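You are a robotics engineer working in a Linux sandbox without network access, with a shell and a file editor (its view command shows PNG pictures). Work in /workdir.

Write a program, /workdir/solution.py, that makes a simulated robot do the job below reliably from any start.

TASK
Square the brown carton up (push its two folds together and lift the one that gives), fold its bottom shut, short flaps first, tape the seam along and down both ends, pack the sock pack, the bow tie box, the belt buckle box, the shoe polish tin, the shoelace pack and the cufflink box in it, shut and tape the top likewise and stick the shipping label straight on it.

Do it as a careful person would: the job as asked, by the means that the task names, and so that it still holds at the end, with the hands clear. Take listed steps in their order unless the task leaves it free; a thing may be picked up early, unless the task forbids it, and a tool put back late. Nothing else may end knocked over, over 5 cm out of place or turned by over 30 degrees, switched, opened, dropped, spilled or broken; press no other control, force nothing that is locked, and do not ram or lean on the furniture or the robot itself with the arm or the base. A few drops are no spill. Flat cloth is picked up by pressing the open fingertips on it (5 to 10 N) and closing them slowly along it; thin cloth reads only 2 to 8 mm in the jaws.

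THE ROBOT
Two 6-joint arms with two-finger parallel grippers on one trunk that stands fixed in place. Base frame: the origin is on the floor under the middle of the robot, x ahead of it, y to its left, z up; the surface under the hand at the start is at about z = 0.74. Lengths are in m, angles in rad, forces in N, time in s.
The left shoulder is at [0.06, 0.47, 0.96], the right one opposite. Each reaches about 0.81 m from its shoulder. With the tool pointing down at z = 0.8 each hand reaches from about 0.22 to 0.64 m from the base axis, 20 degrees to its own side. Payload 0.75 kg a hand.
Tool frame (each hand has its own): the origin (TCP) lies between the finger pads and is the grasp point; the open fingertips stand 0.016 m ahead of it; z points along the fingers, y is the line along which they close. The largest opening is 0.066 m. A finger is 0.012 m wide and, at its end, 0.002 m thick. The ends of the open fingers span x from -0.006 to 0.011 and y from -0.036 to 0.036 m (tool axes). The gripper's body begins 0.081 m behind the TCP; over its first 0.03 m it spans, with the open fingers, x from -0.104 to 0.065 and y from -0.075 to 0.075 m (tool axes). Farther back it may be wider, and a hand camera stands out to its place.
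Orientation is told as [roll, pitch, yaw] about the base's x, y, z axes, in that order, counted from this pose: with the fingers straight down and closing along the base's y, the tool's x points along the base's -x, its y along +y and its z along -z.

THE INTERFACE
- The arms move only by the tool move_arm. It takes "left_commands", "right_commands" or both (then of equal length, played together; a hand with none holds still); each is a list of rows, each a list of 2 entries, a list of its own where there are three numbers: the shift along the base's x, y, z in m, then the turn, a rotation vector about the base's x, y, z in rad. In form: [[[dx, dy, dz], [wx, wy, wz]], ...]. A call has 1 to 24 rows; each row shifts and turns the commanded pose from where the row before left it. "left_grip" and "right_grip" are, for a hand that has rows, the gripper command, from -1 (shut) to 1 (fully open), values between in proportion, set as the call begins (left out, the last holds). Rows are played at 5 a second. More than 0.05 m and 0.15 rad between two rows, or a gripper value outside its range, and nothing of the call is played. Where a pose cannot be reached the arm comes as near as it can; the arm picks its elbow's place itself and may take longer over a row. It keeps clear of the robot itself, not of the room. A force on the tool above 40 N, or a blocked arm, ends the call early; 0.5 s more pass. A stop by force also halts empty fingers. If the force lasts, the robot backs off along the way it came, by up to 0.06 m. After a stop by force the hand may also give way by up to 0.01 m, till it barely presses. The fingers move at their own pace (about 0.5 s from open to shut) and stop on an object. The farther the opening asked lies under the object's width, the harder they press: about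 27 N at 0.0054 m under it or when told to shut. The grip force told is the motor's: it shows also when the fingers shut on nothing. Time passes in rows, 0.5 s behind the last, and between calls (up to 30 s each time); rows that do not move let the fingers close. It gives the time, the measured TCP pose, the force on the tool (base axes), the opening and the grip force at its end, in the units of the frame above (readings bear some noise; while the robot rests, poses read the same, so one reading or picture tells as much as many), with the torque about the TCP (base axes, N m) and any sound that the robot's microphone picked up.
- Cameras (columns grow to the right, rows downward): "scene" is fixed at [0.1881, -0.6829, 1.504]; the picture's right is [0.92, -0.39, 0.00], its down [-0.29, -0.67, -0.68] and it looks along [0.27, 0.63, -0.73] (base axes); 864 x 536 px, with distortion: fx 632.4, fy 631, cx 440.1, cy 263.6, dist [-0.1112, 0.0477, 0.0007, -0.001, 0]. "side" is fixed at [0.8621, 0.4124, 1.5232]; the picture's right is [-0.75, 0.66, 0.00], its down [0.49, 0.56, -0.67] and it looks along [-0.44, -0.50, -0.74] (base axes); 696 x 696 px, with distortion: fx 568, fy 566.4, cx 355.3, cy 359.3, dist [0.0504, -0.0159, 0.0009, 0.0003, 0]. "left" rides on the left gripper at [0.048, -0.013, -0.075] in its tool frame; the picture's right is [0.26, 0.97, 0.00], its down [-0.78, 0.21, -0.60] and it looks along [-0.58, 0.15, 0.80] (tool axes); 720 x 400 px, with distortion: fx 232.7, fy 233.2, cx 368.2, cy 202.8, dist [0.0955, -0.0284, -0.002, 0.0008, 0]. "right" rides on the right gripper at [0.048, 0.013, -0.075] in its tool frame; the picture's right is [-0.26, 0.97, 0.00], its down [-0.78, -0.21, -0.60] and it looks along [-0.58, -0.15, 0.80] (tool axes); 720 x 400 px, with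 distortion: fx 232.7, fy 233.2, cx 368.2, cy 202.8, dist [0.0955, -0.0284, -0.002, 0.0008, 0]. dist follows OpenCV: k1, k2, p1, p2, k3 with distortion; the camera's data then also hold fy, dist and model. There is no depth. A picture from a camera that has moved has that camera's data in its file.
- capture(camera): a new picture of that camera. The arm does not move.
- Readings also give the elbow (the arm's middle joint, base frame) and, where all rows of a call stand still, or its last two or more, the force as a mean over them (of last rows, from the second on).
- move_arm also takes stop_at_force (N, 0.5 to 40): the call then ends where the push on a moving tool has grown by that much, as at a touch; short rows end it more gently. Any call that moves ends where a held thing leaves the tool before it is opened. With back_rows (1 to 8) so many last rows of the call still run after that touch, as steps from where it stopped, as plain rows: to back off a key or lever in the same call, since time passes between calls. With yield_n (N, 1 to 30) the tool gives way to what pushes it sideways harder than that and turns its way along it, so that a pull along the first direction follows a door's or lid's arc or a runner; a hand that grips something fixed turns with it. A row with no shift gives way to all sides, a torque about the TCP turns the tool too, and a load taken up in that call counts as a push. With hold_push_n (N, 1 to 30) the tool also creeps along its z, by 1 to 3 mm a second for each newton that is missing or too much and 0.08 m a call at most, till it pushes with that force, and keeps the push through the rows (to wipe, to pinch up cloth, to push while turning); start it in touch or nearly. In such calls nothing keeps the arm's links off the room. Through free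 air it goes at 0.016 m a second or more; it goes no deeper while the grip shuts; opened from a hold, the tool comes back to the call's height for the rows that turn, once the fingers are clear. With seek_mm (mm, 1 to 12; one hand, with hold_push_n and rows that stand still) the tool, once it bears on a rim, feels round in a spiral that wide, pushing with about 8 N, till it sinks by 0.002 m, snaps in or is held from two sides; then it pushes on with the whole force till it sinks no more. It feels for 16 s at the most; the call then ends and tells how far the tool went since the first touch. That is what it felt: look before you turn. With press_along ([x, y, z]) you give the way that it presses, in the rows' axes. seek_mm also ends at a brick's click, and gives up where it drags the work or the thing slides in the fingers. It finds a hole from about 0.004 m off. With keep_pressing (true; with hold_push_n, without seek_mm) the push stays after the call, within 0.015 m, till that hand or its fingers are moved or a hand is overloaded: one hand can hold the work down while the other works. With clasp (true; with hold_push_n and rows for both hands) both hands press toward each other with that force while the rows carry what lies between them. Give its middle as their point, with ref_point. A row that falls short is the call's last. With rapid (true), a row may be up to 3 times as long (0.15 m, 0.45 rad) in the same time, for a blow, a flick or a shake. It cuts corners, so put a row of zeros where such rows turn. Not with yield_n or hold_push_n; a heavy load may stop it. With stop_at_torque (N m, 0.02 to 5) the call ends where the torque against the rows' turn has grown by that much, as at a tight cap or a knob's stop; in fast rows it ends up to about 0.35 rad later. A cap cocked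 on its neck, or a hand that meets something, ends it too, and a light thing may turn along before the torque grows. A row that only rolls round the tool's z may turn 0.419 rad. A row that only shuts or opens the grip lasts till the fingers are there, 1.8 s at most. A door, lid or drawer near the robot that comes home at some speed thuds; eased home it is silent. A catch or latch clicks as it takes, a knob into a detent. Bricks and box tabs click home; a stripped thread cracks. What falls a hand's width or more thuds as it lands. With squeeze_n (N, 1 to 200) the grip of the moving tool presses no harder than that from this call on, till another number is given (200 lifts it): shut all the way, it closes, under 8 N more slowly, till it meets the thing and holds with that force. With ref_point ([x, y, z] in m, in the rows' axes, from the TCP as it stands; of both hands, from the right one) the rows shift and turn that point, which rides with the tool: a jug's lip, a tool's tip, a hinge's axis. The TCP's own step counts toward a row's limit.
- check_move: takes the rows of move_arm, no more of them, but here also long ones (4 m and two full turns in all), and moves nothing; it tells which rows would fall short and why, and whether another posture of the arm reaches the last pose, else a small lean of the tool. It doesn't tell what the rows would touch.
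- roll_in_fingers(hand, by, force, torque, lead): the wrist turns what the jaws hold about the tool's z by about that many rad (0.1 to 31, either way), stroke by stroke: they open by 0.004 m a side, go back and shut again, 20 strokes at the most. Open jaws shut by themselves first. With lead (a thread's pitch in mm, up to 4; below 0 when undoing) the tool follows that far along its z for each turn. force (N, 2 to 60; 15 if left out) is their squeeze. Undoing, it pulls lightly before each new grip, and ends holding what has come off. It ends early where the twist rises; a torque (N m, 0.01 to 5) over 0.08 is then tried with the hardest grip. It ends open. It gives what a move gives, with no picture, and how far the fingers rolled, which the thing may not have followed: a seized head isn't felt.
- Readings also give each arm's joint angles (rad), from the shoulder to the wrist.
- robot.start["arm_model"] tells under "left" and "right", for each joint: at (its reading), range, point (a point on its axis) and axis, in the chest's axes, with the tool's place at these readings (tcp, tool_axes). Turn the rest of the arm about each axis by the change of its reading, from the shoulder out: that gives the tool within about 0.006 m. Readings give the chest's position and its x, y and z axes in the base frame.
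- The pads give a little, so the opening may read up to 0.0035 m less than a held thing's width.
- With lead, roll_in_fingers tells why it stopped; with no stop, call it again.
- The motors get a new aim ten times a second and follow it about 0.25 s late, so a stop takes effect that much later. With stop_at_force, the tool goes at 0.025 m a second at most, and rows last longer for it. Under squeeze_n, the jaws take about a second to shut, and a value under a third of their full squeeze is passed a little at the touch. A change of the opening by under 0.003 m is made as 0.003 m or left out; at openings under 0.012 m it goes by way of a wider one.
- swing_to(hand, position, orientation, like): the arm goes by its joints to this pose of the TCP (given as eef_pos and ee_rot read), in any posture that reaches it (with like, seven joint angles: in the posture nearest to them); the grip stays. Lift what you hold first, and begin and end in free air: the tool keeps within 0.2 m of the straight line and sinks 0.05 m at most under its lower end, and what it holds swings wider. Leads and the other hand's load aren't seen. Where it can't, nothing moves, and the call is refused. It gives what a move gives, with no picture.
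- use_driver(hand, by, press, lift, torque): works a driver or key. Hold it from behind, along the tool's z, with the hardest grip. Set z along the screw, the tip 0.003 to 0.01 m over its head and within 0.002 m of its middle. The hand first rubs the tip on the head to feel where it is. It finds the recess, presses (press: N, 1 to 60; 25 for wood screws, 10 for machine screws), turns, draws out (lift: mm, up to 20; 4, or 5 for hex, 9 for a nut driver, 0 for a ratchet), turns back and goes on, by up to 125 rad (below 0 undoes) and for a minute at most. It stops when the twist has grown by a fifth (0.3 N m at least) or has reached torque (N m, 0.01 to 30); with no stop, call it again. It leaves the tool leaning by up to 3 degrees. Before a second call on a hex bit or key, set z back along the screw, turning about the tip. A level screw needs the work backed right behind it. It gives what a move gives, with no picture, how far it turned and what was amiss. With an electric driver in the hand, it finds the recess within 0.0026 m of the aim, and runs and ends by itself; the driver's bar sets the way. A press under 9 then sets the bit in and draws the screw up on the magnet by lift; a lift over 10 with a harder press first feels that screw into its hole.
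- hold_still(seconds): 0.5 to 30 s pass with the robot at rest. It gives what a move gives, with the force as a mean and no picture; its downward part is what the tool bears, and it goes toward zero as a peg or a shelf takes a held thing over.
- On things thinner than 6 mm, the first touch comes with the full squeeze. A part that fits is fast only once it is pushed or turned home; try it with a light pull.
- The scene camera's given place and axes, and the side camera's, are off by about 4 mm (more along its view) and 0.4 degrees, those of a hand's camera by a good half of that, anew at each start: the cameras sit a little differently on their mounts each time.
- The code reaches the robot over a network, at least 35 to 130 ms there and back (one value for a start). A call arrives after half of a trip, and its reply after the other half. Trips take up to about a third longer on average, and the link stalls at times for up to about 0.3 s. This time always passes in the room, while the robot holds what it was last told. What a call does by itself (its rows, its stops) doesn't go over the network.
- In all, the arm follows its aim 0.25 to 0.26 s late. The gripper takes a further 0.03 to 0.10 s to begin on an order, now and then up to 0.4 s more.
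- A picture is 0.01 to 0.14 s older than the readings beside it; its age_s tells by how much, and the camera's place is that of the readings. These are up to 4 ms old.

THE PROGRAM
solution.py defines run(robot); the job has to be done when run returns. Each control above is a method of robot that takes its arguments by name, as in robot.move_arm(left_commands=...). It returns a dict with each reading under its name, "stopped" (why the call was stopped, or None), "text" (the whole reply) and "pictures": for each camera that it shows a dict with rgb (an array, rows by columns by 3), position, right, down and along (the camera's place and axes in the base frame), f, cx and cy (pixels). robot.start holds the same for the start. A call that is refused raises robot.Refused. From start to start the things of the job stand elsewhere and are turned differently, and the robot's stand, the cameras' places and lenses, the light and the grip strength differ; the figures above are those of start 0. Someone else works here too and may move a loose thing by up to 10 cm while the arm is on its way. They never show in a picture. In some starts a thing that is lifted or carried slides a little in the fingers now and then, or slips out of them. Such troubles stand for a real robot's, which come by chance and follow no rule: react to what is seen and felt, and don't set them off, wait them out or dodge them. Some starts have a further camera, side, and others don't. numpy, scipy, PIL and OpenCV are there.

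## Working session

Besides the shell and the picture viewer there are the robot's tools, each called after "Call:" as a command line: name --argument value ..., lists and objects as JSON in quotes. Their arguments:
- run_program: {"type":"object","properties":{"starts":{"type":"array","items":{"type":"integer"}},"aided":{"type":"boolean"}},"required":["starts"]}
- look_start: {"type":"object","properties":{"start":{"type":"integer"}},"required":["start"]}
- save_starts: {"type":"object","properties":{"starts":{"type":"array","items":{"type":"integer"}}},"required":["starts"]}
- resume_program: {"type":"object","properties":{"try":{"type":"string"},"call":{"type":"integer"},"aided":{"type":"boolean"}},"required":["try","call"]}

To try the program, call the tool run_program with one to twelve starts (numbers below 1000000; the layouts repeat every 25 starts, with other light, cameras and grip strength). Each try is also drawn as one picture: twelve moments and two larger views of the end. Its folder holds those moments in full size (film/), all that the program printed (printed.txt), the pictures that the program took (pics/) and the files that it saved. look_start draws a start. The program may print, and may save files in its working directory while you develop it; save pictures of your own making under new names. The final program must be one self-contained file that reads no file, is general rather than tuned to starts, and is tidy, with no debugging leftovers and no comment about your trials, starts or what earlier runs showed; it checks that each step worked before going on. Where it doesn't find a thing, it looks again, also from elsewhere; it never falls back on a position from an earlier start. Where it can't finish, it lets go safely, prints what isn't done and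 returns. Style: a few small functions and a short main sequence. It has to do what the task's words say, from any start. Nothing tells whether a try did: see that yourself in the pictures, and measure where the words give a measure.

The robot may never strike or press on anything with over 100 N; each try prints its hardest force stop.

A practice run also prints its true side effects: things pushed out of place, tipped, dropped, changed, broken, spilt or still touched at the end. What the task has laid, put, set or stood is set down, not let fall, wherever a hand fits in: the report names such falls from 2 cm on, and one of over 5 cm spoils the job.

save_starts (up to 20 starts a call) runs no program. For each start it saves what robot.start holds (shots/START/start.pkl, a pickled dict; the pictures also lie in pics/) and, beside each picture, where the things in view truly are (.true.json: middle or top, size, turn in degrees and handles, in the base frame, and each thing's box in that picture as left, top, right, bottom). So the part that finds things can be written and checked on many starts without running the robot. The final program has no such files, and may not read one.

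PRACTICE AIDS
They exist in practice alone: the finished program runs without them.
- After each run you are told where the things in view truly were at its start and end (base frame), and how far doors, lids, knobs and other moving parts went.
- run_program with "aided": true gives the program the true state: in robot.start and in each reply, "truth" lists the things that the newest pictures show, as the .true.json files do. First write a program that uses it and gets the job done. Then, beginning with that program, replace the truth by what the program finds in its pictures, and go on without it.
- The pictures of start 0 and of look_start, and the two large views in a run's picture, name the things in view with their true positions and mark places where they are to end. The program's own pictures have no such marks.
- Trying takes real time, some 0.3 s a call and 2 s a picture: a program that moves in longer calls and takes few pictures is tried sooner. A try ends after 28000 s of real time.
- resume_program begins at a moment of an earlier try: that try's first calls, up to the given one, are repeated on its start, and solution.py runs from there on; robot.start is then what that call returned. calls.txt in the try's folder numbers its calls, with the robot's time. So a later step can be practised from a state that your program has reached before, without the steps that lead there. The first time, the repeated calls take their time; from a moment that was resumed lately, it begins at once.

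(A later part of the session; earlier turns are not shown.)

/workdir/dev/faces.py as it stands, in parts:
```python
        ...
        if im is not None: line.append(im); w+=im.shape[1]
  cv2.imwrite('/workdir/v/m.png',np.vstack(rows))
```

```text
truly, at the start (base frame, m): brown carton middle [0.428, -0.172, 0.742], turned -110.0 degrees; sock pack middle [0.282, 0.067, 0.759], turned -23.0 degrees; brown carton inside top [0.384, -0.156, 0.828], turned -110.0 degrees; bow tie box middle [0.387, 0.084, 0.753], turned -91.0 degrees; belt buckle box middle [0.398, 0.194, 0.752], turned 168.0 degrees; shoe polish tin middle [0.498, 0.154, 0.751], turned -150.0 degrees; shoelace pack middle [0.515, 0.02, 0.75], turned 21.0 degrees; cufflink box middle [0.315, 0.19, 0.755], turned -69.0 degrees; shipping label middle [0.618, 0.166, 0.815], turned -108.0 degrees; small sail middle [0.355, 0.281, 0.779], turned -90.0 degrees; topmast middle [0.49, 0.255, 0.783], turned -70.0 degrees; small sail middle [0.355, 0.336, 0.779], turned -90.0 degrees; brown carton left bottom flap middle [0.354, -0.107, 0.749], turned to 0.0 degrees (shut 90.0, open 0.0); brown carton front bottom flap middle [0.338, -0.139, 0.742], turned to 0.0 degrees (shut 90.0, open 0.0); sail stand middle [0.355, 0.335, 0.77], turned -90.0 degrees; topmast middle [0.49, 0.315, 0.783], turned -80.0 degrees
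truly, at the end (base frame, m): brown carton middle [0.436, 0.001, 0.795], turned -35.0 degrees; sock pack middle [0.422, -0.024, 0.766], turned 146.0 degrees; brown carton inside top [0.387, -0.07, 0.748], turned -35.0 degrees; bow tie box middle [0.394, -0.065, 0.76], turned -34.0 degrees; belt buckle box middle [0.413, -0.042, 0.797], turned -29.0 degrees; shoe polish tin middle [0.41, -0.039, 0.82], turned -129.0 degrees; shoelace pack middle [0.366, -0.107, 0.755], turned -32.0 degrees; cufflink box middle [0.374, -0.116, 0.78], turned -125.0 degrees; shipping label middle [0.413, -0.035, 0.85], turned -125.0 degrees; ship cabin middle [0.32, 0.815, 0.759], turned -82.0 degrees; lifeboat middle [0.305, 0.665, 0.748], turned -100.0 degrees; large sail middle [0.355, 0.931, 0.784], turned -90.0 degrees; model cannon middle [0.306, 0.532, 0.751], turned -115.0 degrees; sail stand middle [0.355, 0.985, 0.775], turned -90.0 degrees; ship hull middle [0.5, 0.645, 0.791], turned -90.0 degrees
truly, parts that move: brown carton left bottom flap turns from 90 (shut) to 0 (open) degrees: 0 at the start, 0 to 163.8 on the way, 89.7 at the end; brown carton front bottom flap turns from 90 (shut) to 0 (open) degrees: 0 at the start, -40.2 to 90.6 on the way, 90 at the end; brown carton left wall turns from 90 (shut) to 0 (open) degrees: 2 at the start, 2 to 93 on the way, 87.7 at the end; brown carton back bottom flap turns from 90 (shut) to 0 (open) degrees: 0 at the start, -40.9 to 90.6 on the way, 90 at the end; brown carton back wall turns from 90 (shut) to 0 (open) degrees: 178 at the start, 45 to 178 on the way, 92.3 at the end; brown carton right wall turns from 90 (shut) to 0 (open) degrees: 2 at the start, 2 to 135 on the way, 87.7 at the end; brown carton right bottom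 flap turns from 90 (shut) to 0 (open) degrees: -0 at the start, -0 to 162.9 on the way, 89.7 at the end; brown carton back top flap turns from 90 (shut) to 0 (open) degrees: 0 at the start, -40 to 90.4 on the way, 89.8 at the end

start 214: the program ran to its end; ended at 2832 s after 1463 calls; force stops 0; side effects: none; picture: runs/096_start214/film.png
truly, at the start (base frame, m): brown carton middle [0.48, -0.135, 0.742], turned -90.0 degrees; sock pack middle [0.355, 0.07, 0.759], turned -87.0 degrees; brown carton inside top [0.433, -0.135, 0.828], turned -90.0 degrees; bow tie box middle [0.441, 0.099, 0.753], turned 5.0 degrees; belt buckle box middle [0.51, 0.193, 0.752], turned -94.0 degrees; shoe polish tin middle [0.312, 0.247, 0.751], turned -89.0 degrees; shoelace pack middle [0.446, 0.033, 0.75], turned -7.0 degrees; cufflink box middle [0.543, 0.098, 0.755], turned 154.0 degrees; shipping label middle [0.64, 0.125, 0.815], turned -90.0 degrees; small sail middle [0.405, 0.281, 0.779], turned -90.0 degrees; small sail middle [0.405, 0.336, 0.779], turned -90.0 degrees; topmast middle [0.54, 0.255, 0.783], turned -70.0 degrees; sail stand middle [0.405, 0.335, 0.77], turned -90.0 degrees; small sail middle [0.405, 0.391, 0.779], turned -90.0 degrees; topmast middle [0.54, 0.315, 0.783], turned -80.0 degrees; brown carton back bottom flap middle [0.384, -0.305, 0.752], turned to 0.0 degrees (shut 90.0, open 0.0)
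truly, at the end (base frame, m): brown carton middle [0.435, -0.01, 0.795], turned -32.0 degrees; sock pack middle [0.408, -0.053, 0.766], turned -32.0 degrees; brown carton inside top [0.389, -0.084, 0.748], turned -32.0 degrees; bow tie box middle [0.373, -0.117, 0.76], turned 143.0 degrees; belt buckle box middle [0.406, -0.054, 0.797], turned -32.0 degrees; shoe polish tin middle [0.407, -0.054, 0.82], turned -7.0 degrees; shoelace pack middle [0.374, -0.116, 0.783], turned -31.0 degrees; cufflink box middle [0.37, -0.113, 0.808], turned 139.0 degrees; shipping label middle [0.414, -0.047, 0.85], turned -122.0 degrees; ship cabin middle [0.37, 0.815, 0.759], turned -82.0 degrees; lifeboat middle [0.355, 0.665, 0.748], turned -100.0 degrees; large sail middle [0.405, 0.931, 0.784], turned -90.0 degrees; model cannon middle [0.356, 0.532, 0.751], turned -115.0 degrees
truly, parts that move: brown carton back bottom flap turns from 90 (shut) to 0 (open) degrees: 0 at the start, -42.4 to 90.6 on the way, 90 at the end; brown carton front bottom flap turns from 90 (shut) to 0 (open) degrees: 0 at the start, -38.7 to 90.6 on the way, 90 at the end; brown carton left bottom flap turns from 90 (shut) to 0 (open) degrees: 0 at the start, 0 to 160 on the way, 89.7 at the end; brown carton right bottom flap turns from 90 (shut) to 0 (open) degrees: -0 at the start, -0 to 158.5 on the way, 89.7 at the end; brown carton back wall turns from 90 (shut) to 0 (open) degrees: 178 at the start, 45 to 178 on the way, 90.3 at the end; brown carton left wall turns from 90 (shut) to 0 (open) degrees: 2 at the start, 2 to 135 on the way, 89.7 at the end; brown carton right wall turns from 90 (shut) to 0 (open) degrees: 2 at the start, 2 to 135 on the way, 89.7 at the end; brown carton back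 top flap turns from 90 (shut) to 0 (open) degrees: 0 at the start, -38.2 to 90.6 on the way, 90 at the end
```

```bash
cd /workdir; ls runs | tail -15; for k in 202 203 204 205 206 207 208 210 211 212 213 214; do echo "$k: $(wc -c < runs/096_start$k/printed.txt) $(ls runs/096_start$k | tr '\n' ' ')"; done; ls runs/096_start202/film
```

```text
095_start104
095_start115
095_start119
096_start202
096_start203
096_start204
096_start205
096_start206
096_start207
096_start208
096_start210
096_start211
096_start212
096_start213
096_start214
202: 0 calls.txt film film.png pics printed.txt solution.py 
203: 0 calls.txt film film.png pics printed.txt solution.py 
204: 0 calls.txt film film.png pics printed.txt solution.py 
205: 0 calls.txt film film.png pics printed.txt solution.py 
206: 0 calls.txt film film.png pics printed.txt solution.py 
207: 0 calls.txt film film.png pics printed.txt solution.py 
208: 0 calls.txt film film.png pics printed.txt solution.py 
210: 0 calls.txt film film.png pics printed.txt solution.py 
211: 0 calls.txt film film.png pics printed.txt solution.py 
212: 0 calls.txt film film.png pics printed.txt solution.py 
213: 0 calls.txt film film.png pics printed.txt solution.py 
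214: 0 calls.txt film film.png pics printed.txt solution.py 
00_0s.png
01_183s.png
02_628s.png
03_947s.png
04_1248s.png
05_1428s.png
06_1596s.png
07_1786s.png
08_1884s.png
09_2031s.png
10_2204s.png
11_2237s.png
```

View /workdir/runs/096_start202/film.png

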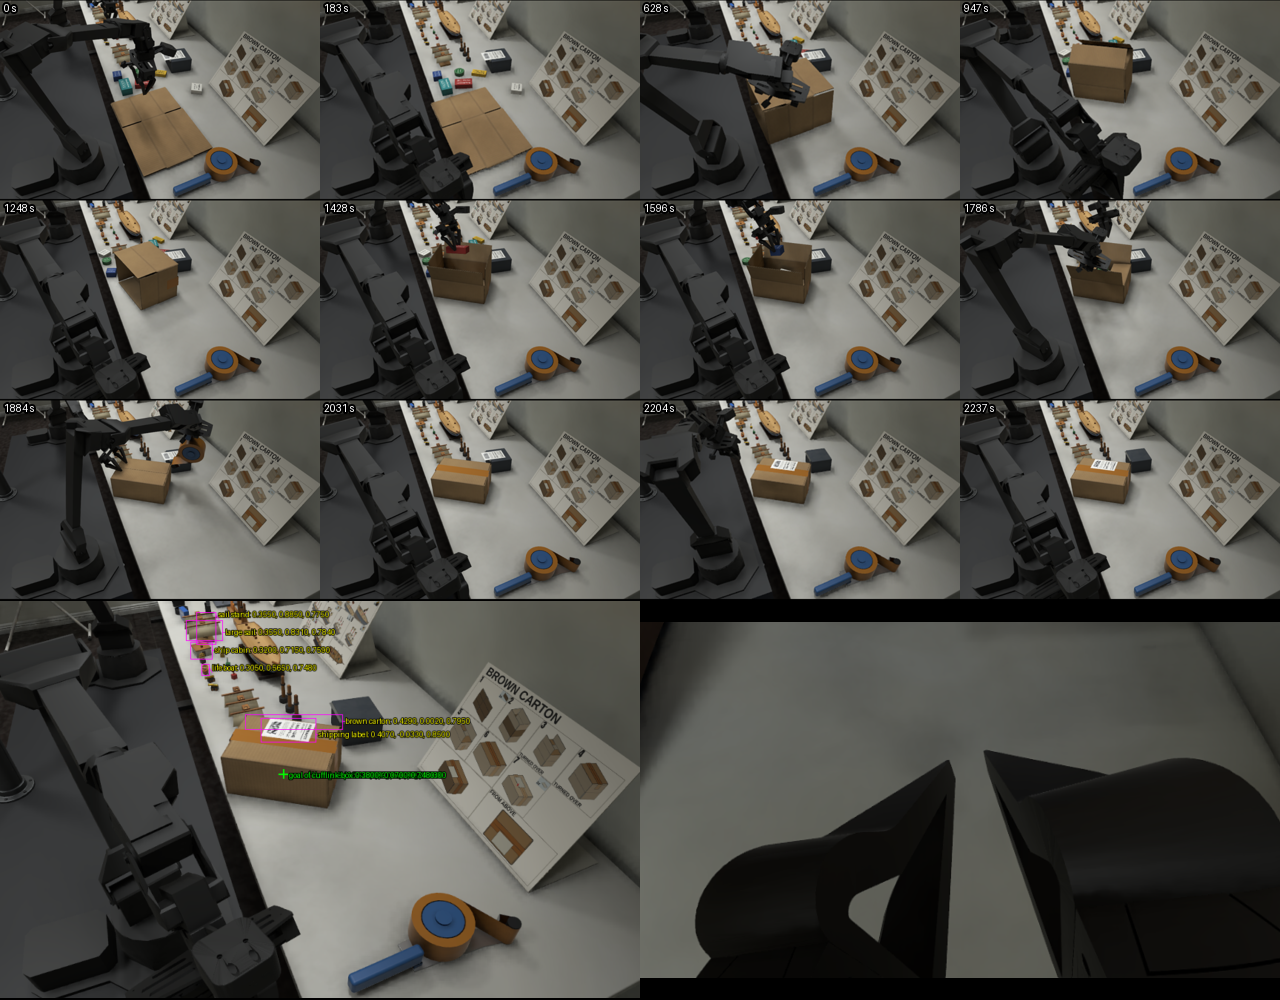

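```bash
cd /workdir; cat dev/lib.py; ls runs/096_start202/pics | wc -l; ls runs/096_start202/pics | tail -30; tail -20 runs/096_start202/calls.txt
```

```text
import glob,os,json,pickle,sys
os.makedirs('/tmp/off',exist_ok=True); os.chdir('/tmp/off')
for f in sorted(glob.glob('/workdir/src/*.py')): exec(compile(open(f).read(),f,'exec'))
RESUME=None; SNAP=''; exec(open('/workdir/dev/h.py').read()); os.chdir('/workdir')
class Start:
    class Refused(Exception): pass
    def __init__(s,k): s.start=pickle.load(open(f'/workdir/shots/{k}/start.pkl','rb'))
def truth0(k):
    T={}
    for f in glob.glob(f'/workdir/shots/{k}/pics/*.true.json'):
        for t in json.load(open(f))['things']: T[t['name']]=t
    return T
def shots(run):
    """[(call,name,reply,picture,truth)] of a run"""
    d=sorted(glob.glob(f'/workdir/runs/{run}*'))[-1]; out=[]; f=open(d+'/shots.pkl','rb'); pics={}
    for p in sorted(glob.glob(d+'/pics/*.png')): pics.setdefault(p.split('_')[-1][:-4],[]).append(p)
    while True:
        try: out.append(pickle.load(f))
        except EOFError: break
    cache=d+'/sums.pkl'
    if os.path.exists(cache): sums=pickle.load(open(cache,'rb'))
    else:
        sums={(n,int(cv2.imread(p)[::7,::7].sum())):p for n in pics for p in pics[n]}; pickle.dump(sums,open(cache,'wb'))
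    for s in out: s[3]['file']=sums.get((s[1],s[4]))
    out=[s for s in out if s[3]['file']]
    return out
def view_of(rig,s):
    rig.reply=s[2]; rgb=cv2.imread(s[3]['file'])[:,:,::-1].copy(); assert int(rgb[::7,::7].sum())==s[4],s[3]['file']; v=View(rig,s[1],dict(s[3],rgb=rgb)); v.rgb=rgb; v.call=s[0]; return v
def sketch(v,hulls,im=None,col=(0,255,0)):
    im=(255*(v.rgb[:,:,::-1]/255.)**0.8).astype(np.uint8).copy() if im is None else im
    for P in hulls:
        if ((P-v.position)@v.axes[:,2]).min()>0.01: cv2.polylines(im,[cv2.convexHull((np.clip(v.project(P),-2000,2000)*16).astype(np.int32))],True,col,1,cv2.LINE_AA,4)
    return im
def montage(ims,cols,w=480,name='m'):
    h=int(w*ims[0].shape[0]/ims[0].shape[1]); ims=[cv2.resize(i if i.ndim==3 else cv2.cvtColor(i,cv2.COLOR_GRAY2BGR),(w,h),interpolation=cv2.INTER_AREA) for i in ims]
    while len(ims)%cols: ims.append(ims[0]*0)
    cv2.imwrite(f'/workdir/v/{name}.png',np.vstack([np.hstack(ims[i:i+cols]) for i in range(0,len(ims),cols)]))
def plan_view(job,extra=(),res=0.0016):
    im=np.full((int(0.56/res),int(1.4/res),3),255,np.uint8); px=lambda P:np.column_stack([(0.7-P[:,1])/res,(0.74-P[:,0])/res]).astype(np.int32)
    for b in job.clutter: g=int(230-(b[0][2]+b[2][2]-TABLE)*2000); cv2.fillConvexPoly(im,cv2.convexHull(px(corners(b))),(g,g,g))
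    for b in job.around()[len(job.clutter):]: cv2.polylines(im,[cv2.convexHull(px(corners(b)))],True,(0,0,255),1)
    for b in extra: cv2.polylines(im,[cv2.convexHull(px(corners(b)))],True,(255,0,0),1)
    cv2.polylines(im,[px(np.array([[job.edge,-1,0],[job.edge,1,0]]))],False,(0,160,0),1); return im
def pics_of(run):
    """shots-like entries rebuilt from the pics folder of a run of the final build"""
    d=sorted(glob.glob(f'/workdir/runs/{run}*'))[-1]; st=Start(0).start; mount={}
    for h in SIDE:
        c=st['pictures'][h]; p,M=told_pose(st,h); mount[h]=(np.array(c['position'])-p)@M,M.T@tool(c['along'],np.array(c['down']))
    out=[]
    for f in sorted(glob.glob(d+'/pics/*.png'),key=lambda f:int(os.path.basename(f).split('_')[0])):
        n,name=os.path.basename(f)[:-4].split('_'); c=json.load(open(f[:-4]+'.json')); c['file']=f; r={}
        if name in SIDE:
            M=tool(c['along'],np.array(c['down']))@mount[name][1].T; p=np.array(c['position'])-M@mount[name][0]
            r={name+'_eef_pos':p,name+'_ee_rot':Rotation.from_matrix(M@DOWN.T).as_euler('xyz'),name+'_joint angles':np.insert(inverse(name,p,M,WRISTS[0]),2,0)}
        if name!='side': out.append((int(n),name,r,c,None,[]))
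    return out
def pic_view(rig,s):
    rig.reply=s[2]; rgb=cv2.imread(s[3]['file'])[:,:,::-1].copy(); v=View(rig,s[1],dict(s[3],rgb=rgb)); v.call=s[0]; return v
def job_from_pics(run):
    S=pics_of(run); job=Job(Start(0)); rig=job.rig; sc=[k for k,s in enumerate(S) if s[1]=='scene']
    first=[k for k in sc if S[k][0]>1][0]; last=sc[sc.index(first)+1]
    box=find_flat([pic_view(rig,s) for s in S[:first+1]]); calibrate(rig,box,[pic_view(rig,s) for s in S[first+1:last+1]]); job.box=box; return job,S
452
940_right.json
940_right.png
943_scene.json
943_scene.png
948_scene.json
948_scene.png
949_left.json
949_left.png
950_right.json
950_right.png
970_left.json
970_left.png
972_left.json
972_left.png
976_right.json
976_right.png
978_right.json
978_right.png
981_scene.json
981_scene.png
991_scene.json
991_scene.png
992_left.json
992_left.png
993_right.json
993_right.png
996_right.json
996_right.png
997_scene.json
997_scene.png
1154 2190.4 s capture
1155 2194.3 s move_arm
1156 2194.4 s capture
1157 2199.9 s move_arm
1158 2201.3 s move_arm
1159 2204.4 s move_arm
1160 2204.5 s capture
1161 2209.1 s move_arm
1162 2209.2 s capture
1163 2214.7 s move_arm
1164 2216.1 s move_arm
1165 2216.2 s capture
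1166 2223.8 s move_arm
1167 2223.9 s capture
1168 2227.3 s move_arm
1169 2227.4 s capture
1170 2232.7 s move_arm
1171 2232.8 s capture
1172 2234.8 s move_arm
1173 2236.6 s move_arm
```

```bash
cd /workdir; cat > dev/ends.py <<'E'
import sys,glob,cv2,numpy as np
run=sys.argv[1]; ims=[]
for d in sorted(glob.glob(f'/workdir/runs/{run}_start*')):
    f=sorted(glob.glob(d+'/film/*.png'))[-1]; im=cv2.imread(f)
    c=cv2.resize(im[60:330,230:560],None,fx=1.25,fy=1.25,interpolation=cv2.INTER_CUBIC); cv2.putText(c,d.split('start')[-1],(5,20),0,0.7,(0,255,255),2); ims.append(c)
while len(ims)%4: ims.append(ims[0]*0)
cv2.imwrite('/workdir/v/m.png',np.vstack([np.hstack(ims[i:i+4]) for i in range(0,len(ims),4)])); print(im.shape)
E
python3 dev/ends.py 096
```

```text
(400, 640, 3)
```

View /workdir/v/m.png

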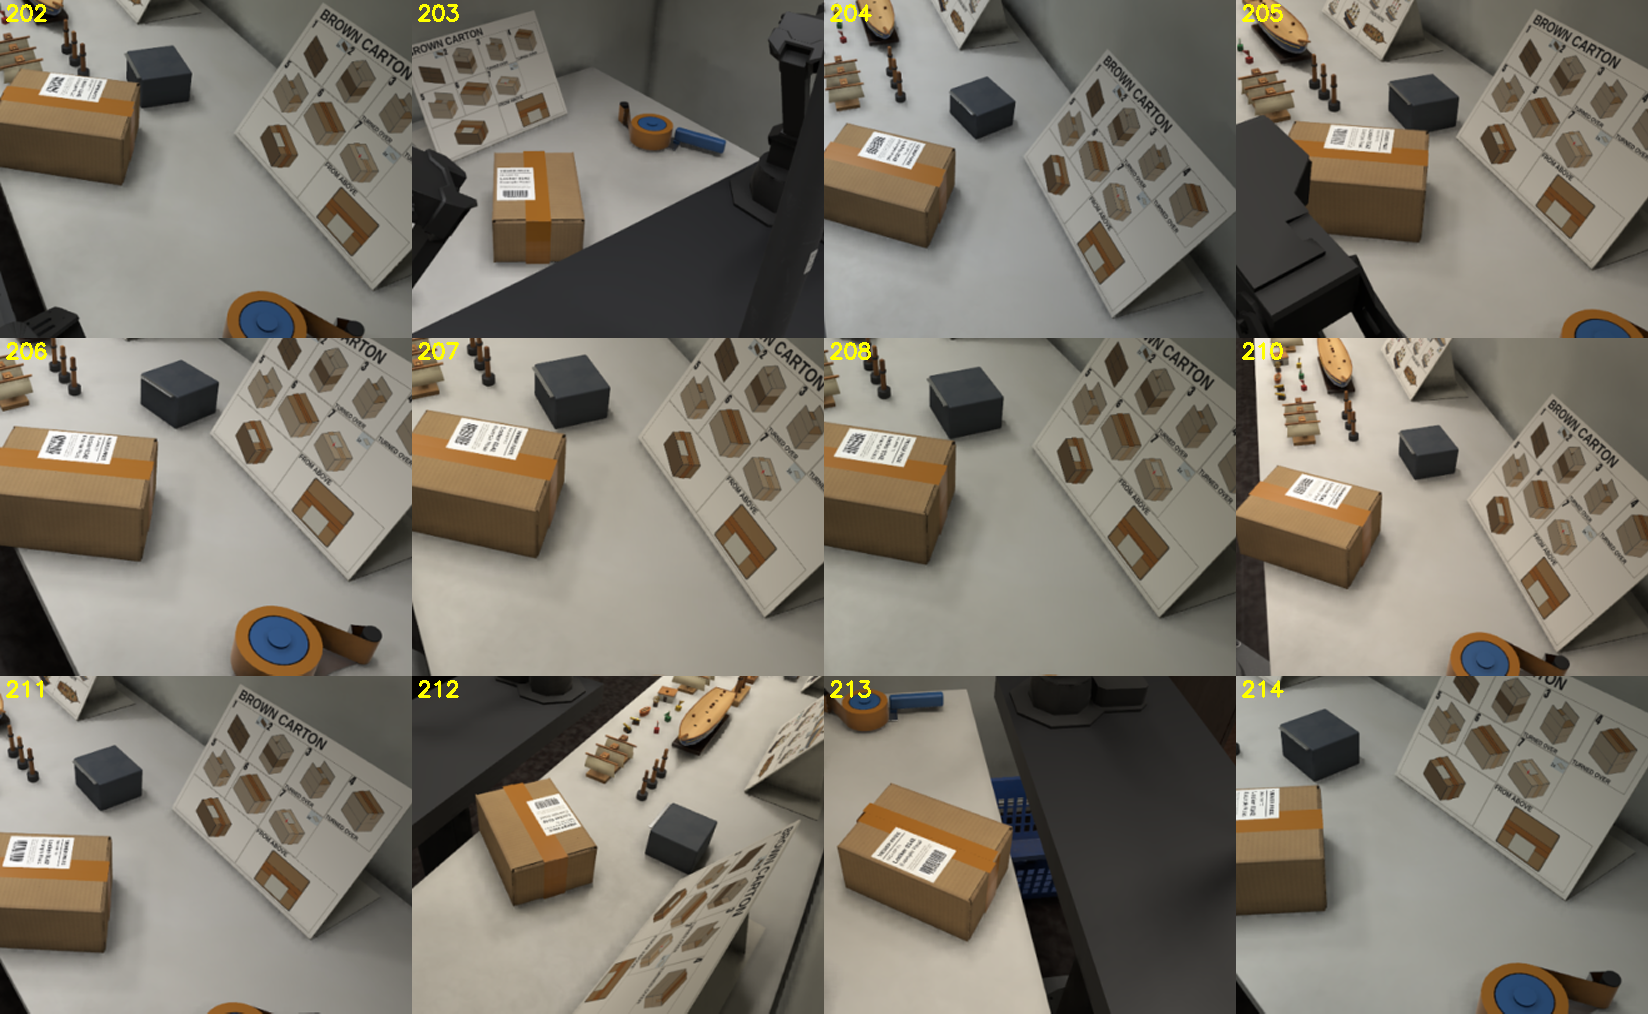

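```bash
cd /workdir; cat src/j_tape.py
```

```text
SECTION='Taping'
ROLLER=0.011; END=LONG/2+BOARD; TAIL=0.053; PIVOT=0.33
class Seat:
    """How the gun sits in the right hand: turned about the line of the jaws, and slid along and across its handle.
    Points of the held gun are given from the middle of its roller."""
    def __init__(s,arm,slip=(0,0,0)):
        s.slip=np.array(slip); s.grip=np.array([-0.188+slip[1],0.034,-0.003+slip[2]]); s.M=ry(-rad(37)-slip[0])@DOWN@rz(np.pi); s.arm=arm
    def hand(s,p,G): return p+G@s.grip,G@s.M
    def in_tool(s,points): return (points-s.grip)@s.M
    def load(s):
        """Tell the arm what it now holds, and how much room that takes as it turns in the jaws."""
        spheres=np.array([[0,0,0,.03],[-.103,.059,0,.06],[-.045,.025,0,.035],[-.24,.034,0,.016],[-.285,.034,0,.016]])
        s.arm.held=np.vstack([np.column_stack([Seat(s.arm,(turn,0,0)).in_tool(spheres[:,:3]),spheres[:,3]]) for turn in (0,PIVOT/2,PIVOT)]); s.arm.lever=s.in_tool(np.zeros(3)); s.arm.load=s.in_tool(np.array([-0.11,0.045,0])),3.0; return s
    def over(s,box,along,height,lean):
        """Hand pose that puts the roller there in the seam's plane, with the handle leant forward by some degrees."""
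        return s.hand(*box.at(np.array([0,along,height+BOARD/2]),rx(-rad(lean))@np.column_stack([-Z,-Y,-X])))
def measure_seat(rig):
    """See how the gun hangs, with the left hand's camera looking at it along the seam."""
    views=[rig.shoot('scene'),rig.shoot('left')]; p,M=rig.at(rig.right)
    web=np.vstack([drum(Gun.roller,ROLLER+0.001,0.024),drum([0.04,-0.035,0.029],0.001,0.024)])
    def model(slip):
        seat=Seat(rig.right,slip); placed=[p+seat.in_tool(points-Gun.roller)@M.T for points in (Gun.handle,Gun.roll,web)]; return [(BLUE,placed[:1]),(CARD,placed[1:])]
    slip,_=match(views,model,[(turn,0,0.004) for turn in np.arange(-0.2,0.6,0.1)],[0.05,0.003,0.003])
    if agreement(views[1:],model(slip))[1]<0.3 or rig.width(rig.right)<0.012: raise Trouble('the tape gun has slipped from the hand')
    return Seat(rig.right,slip).load()
def gun_way(arm,gun,place,heights):
    """Poses that hold the lying gun by its handle, nose up above the table, and the joints for the first of them."""
    p,K=gun.frame(place); p,M=Seat(arm).hand(p+K@gun.roller,K)
    for turn in rad([0,4,-4,7,-7,10,-10,14,-14]):
        way=[(p+Z*height,rz(turn)@rv(-4.5*max(height,0)*K@Y)@M) for height in heights]
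        try: return way,posture(arm,way,lambda path:np.abs(path[:,[3,5]]).max()<2.92 and path[:,4].min()>0.16)
        except Unreachable: continue
    raise Unreachable('the tape gun is out of reach')
def take_gun(job):
    rig=job.rig; right=rig.right; gun=job.gun
    for _ in range(4):
        travel(rig,right,gun_way(right,gun,gun.place,(0.06,0,0.08))[1],job.around(),0.6)
        if job.look_for(gun,right)>0.015: continue
        way,q=gun_way(right,gun,gun.place,(0.06,0,0.08)); travel(rig,right,q,job.around())
        gun.home=gun.place if gun.home is None else gun.home; rig.go(0.01,right=way[1]); rig.settle(right)
        if 0.015<rig.grip(right,-1)<0.026 and Seat(right).load() and rig.go(0.012,right=way[2]) and rig.width(right)>0.015: return
        right.let_go(); rig.grip(right,0.6); rig.go(right=way[0])
    raise Trouble('the tape gun could not be picked up')
def lay_gun(job):
    """Lay the held gun where it was first taken from; tells whether it lies there."""
    rig=job.rig; right=rig.right; gun=job.gun
    way,q=gun_way(right,gun,gun.home,(0.09,0.004,-0.002,0.06)); Seat(right).load(); travel(rig,right,q,job.around(gun))
    if rig.width(right)>0.012: rig.go(0.012,right=way[1]); right.let_go(); rig.go(0.01,right=way[2])
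    right.let_go(); rig.grip(right,0.6); rig.go(right=way[3]); gun.place=gun.home; job.look_for(gun,right)
    return norm(gun.place[:2]-gun.home[:2])<0.03 and abs(wrap(gun.place[2]-gun.home[2]))<rad(15)
def put_gun(job):
    """Put the gun back, fetching it again if it has slipped away. The job goes on without it if it cannot be had."""
    try:
        for _ in range(3):
            if not len(job.rig.right.held): take_gun(job)
            if lay_gun(job): return
    except Trouble:
        if len(job.rig.right.held): raise
    print('The tape gun is not back in its place.')
def hold_pose(box,astride,height=0):
    """The left hand's pose that holds the long flaps down: astride the seam near its end, or beside the tape."""
    point,M=([0,0.08,0],tool([0,-1,-1],X)) if astride else ([0.045,0,0],attitude(170,-0.45,-0.35))
    return box.at(*poke(point+Z*(height+BOARD/2),Z,M))
def hold_down(job,astride):
    """Press the long flaps down with the left hand; tells whether they have come flat."""
    rig=job.rig; left=rig.left; box=job.box; top=0.075 if astride else 0.04; flat=hold_pose(box,astride)
    travel(rig,left,[hold_pose(box,astride,top),flat],job.around(job.gun),1 if astride else -1)
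    rig.servo(left=[(hold_pose(box,astride,height),-Z*astride*np.interp(height,[0,0.04,0.055],[13,7,0])) for height in np.arange(top-0.02,0,-0.015)])
    for force in (17,20,23) if astride else (9,):
        rig.servo(left=[(flat,-Z*force,Z)]*2)
        if left.give[2]<0.002: break
    box.flaps[::2]=90; return left.give[2]<0.006
def brace(rig,force):
    """Have the holding hand also push sideways, against the roller."""
    rig.left.push=force+Z*rig.left.push[2]; return rig.go(left=rig.left.pose())
def lift_hold(job): lift_off(job.rig,job.rig.left); job.park(job.rig.left)
def feel_wall(rig,at,ahead,reach,steps,width):
    """Reach on towards the far end wall, by some steps at the most, until it has pried the jaws to a width; returns the reach."""
    for _ in range(steps):
        if rig.width(rig.right)>=width: break
        reach+=0.004
        if not rig.servo(right=[(at(reach,-TAIL,-8),np.interp(reach+END,[-0.012,0],[0,4])*ahead)]): break
    return reach
def roll_up(rig,at,ahead):
    """Press the roller on the far end wall and roll up it, reaching further while no tape is heard to come off the roll, and
    go on over the first half of the seam. A weak grip has to be pried further for that."""
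    right=rig.right; shut=rig.width(right); pry=np.interp(rig.reply['right_grip_force'],[17,20,26],[0.0022,0.0015,0.0005]); brace(rig,-2*ahead); rig.heard=''
    touch=feel_wall(rig,at,ahead,-END-0.02,14,shut+0.00025); reach=feel_wall(rig,at,ahead,touch,3,shut+pry)
    for _ in range(3):
        for height in np.linspace(-TAIL,-0.013,6)[1:]:
            rips=rig.heard.count('rip')
            if not rig.servo(right=[(at(reach,height,-8),4*ahead)]): return False
            spare=shut+pry+0.001-rig.width(right); reach+=0.0015*(rig.heard.count('rip')==rips and spare>0)-0.003*(spare<-0.0005)
        if rig.heard.count('rip')>1: break
        rig.servo(right=[(at(reach,height,-8),4*ahead) for height in (-0.033,-TAIL)])
    else: return False
    steps=[(np.interp(height,[-0.01,0.007],[reach,touch+0.005]),height,np.interp(height,[0,0.012],[4,0])) for height in (-0.006,0.001,0.009,0.019)]
    if not rig.servo(right=[(at(along,height,-8),force*ahead) for along,height,force in steps]): return False
    right.relax(); rig.steer(right=[at(touch+0.011,0.019,-8)]*2); right.relax()
    return rig.servo(right=[(at(along,ROLLER,np.interp(along,[-0.12,0],[-8,0])),-6*Z,Z) for along in np.r_[touch+0.011,np.linspace(touch+0.011,0.03,9)]])
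def roll_off(rig,at):
    """Roll out over the near edge until the roller has sunk beside the end wall; returns where it will meet that wall."""
    right=rig.right; right.bias=np.zeros(6)
    if not rig.servo(right=[(at(END+0.002,ROLLER,63),-3*Z),(at(END+0.012,0.008,63),NO_PUSH)]): return None
    for along in END+np.arange(0.017,0.05,0.007):
        if not rig.steer(right=[at(along,-0.004,63)]): return None
        (p,M),(p_now,M_now)=right.pose(),rig.at(right); right.bias=np.zeros(6)
        if (p_now-p+(M_now-M)@right.lever)[2]<0.007: return along-0.006
def roll_down(job,at,ahead):
    """Roll along the rest of the seam while the holding hand changes its place, and down the near end wall, where the
    roller sinks as the jaws are pried."""
    rig=job.rig; right=rig.right; lift_hold(job); shut=rig.width(right)
    if not rig.servo(right=[(at(along,ROLLER,np.interp(along,[0.04,0.115],[0,63])),-5*Z,Z) for along in np.linspace(0.045,END-0.008,6)]): return False
    hold_down(job,False); wall=roll_off(rig,at)
    if wall is None: return False
    brace(rig,4*ahead)
    for height in (-0.004,-0.006,*np.linspace(-0.015,-TAIL,6)):
        if not rig.servo(right=[(at(wall,height,63),-6*ahead,ahead)]): return False
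        if height-17*(rig.width(right)-shut)<0.001-TAIL: break
    right.relax(); rig.go(0.012,right=raised(right,at(wall+0.029,height,63),0)); return True
def tape_way(seat,box):
    """The hand's poses at the ends and the corners of a strip."""
    return [seat.over(box,*where) for where in ((-END-0.03,-0.02,-8),(-END-0.03,-TAIL,-8),(-END,0.019,-8),(0,ROLLER,0),(END+0.017,0,63),(END+ROLLER,-TAIL,63))]
def can_tape(arm,box):
    """Whether the arm reaches all along a strip, even if the gun turns in the jaws as far as it can."""
    with contextlib.suppress(Unreachable): return posture(arm,tape_way(Seat(arm,(PIVOT,0,0)),box)) is not None
def lay_tape(job):
    """Roll one strip up the far end wall, along the seam and down the near end wall, and snap it off there."""
    rig=job.rig; right=rig.right; box=job.box; K=rz(box.place[2]); seat=Seat(right)
    def at(*where): return seat.over(box,*where)
    travel(rig,right,[at(-END-0.03,0.03,-8),*tape_way(seat,box)],job.around(job.gun))
    if not rig.left.in_step: raise Trouble('the hold on the flaps was lost')
    seat=measure_seat(rig)
    if not right.can_track(tape_way(seat,box)): raise Unreachable('the seam is out of reach')
    rig.steer(right=[at(-END-0.03,-0.02,-8),at(-END-0.03,-TAIL,-8),at(-END-0.02,-TAIL,-8)]); right.widest=rig.width(right)+0.005
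    laid=roll_up(rig,at,K@Y) and roll_down(job,at,K@Y); right.widest=1; brace(rig,NO_PUSH)
    if not laid: lift_off(rig,right)
    p,M=right.pose(); rig.go(right=(p+K@[-0.085,0.01,0.085],M)); lift_hold(job)
def shows_tape(view,point,across,normal):
    """Whether a spot of a face is redder than the card on both its sides, as tape is even where it gleams."""
    spots=point+np.outer([-0.052,0,0.052],across)
    if not view.sees(spots).all() or unit(view.position-point)@normal<0.15: return False
    patch=np.mgrid[-0.006:0.007:0.002,-0.004:0.005:0.002].reshape(2,-1).T@[across,np.cross(across,normal)]
    red,green,blue=np.log([[view.sample(channel,middle+patch).mean() for middle in spots] for channel in cv2.split(view.rgb+np.float32(2))]); brighter=red[1]-red[::2]
    on_card=(red-blue)[::2]>0.2+np.log(view.grey[0]/view.grey[2]); redder=(brighter-green[1]+green[::2]+np.minimum(brighter,0.1)>0.1)|(brighter-blue[1]+blue[::2]>0.5)
    return (on_card&redder).all()
def tape_gaps(box,views):
    """At how many points of the seam, and of the end walls below it, no view shows tape."""
    K=rz(box.place[2]); line=[(along,BOARD/2,Z) for along in np.linspace(-0.11,0.11,12)]+[(end*END,-depth,end*Y) for end in (-1,1) for depth in (0.012,0.031,0.046)]
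    return sum(not any(shows_tape(view,box.at(np.array([0,along,height]))[0],K@X,K@normal) for view in views) for along,height,normal in line)
def taped(job):
    rig=job.rig; box=job.box; job.look_at_box(2,50); views=[rig.shoot('scene')]
    for arm,along,stands in ((rig.left,END,[(0.17,0,0.17,0)]),(rig.right,-END,[(0.05,-0.19,0.13,0)]),(rig.right,-0.03,SPYING),(rig.left,0.03,SPYING),(rig.right,-END,[(0.08,-0.17,0.19,0)])):
        views+=look(rig,arm,box.at(np.array([0,along,-0.01]))[0],stands,job.around()); job.park(arm)
        if not tape_gaps(box,views): return True
    return False
def tape(job):
    for _ in range(2):
        bring_back(job,lambda box:can_tape(job.rig.right,box))
        if hold_down(job,True) and not job.box_moved():
            take_gun(job)
            if not job.rig.left.in_step: lift_off(job.rig,job.rig.left); hold_down(job,True)
            lay_tape(job); put_gun(job)
        else: lift_hold(job)
        if taped(job): return
    raise Trouble('the tape does not cover the seam and both ends')
```

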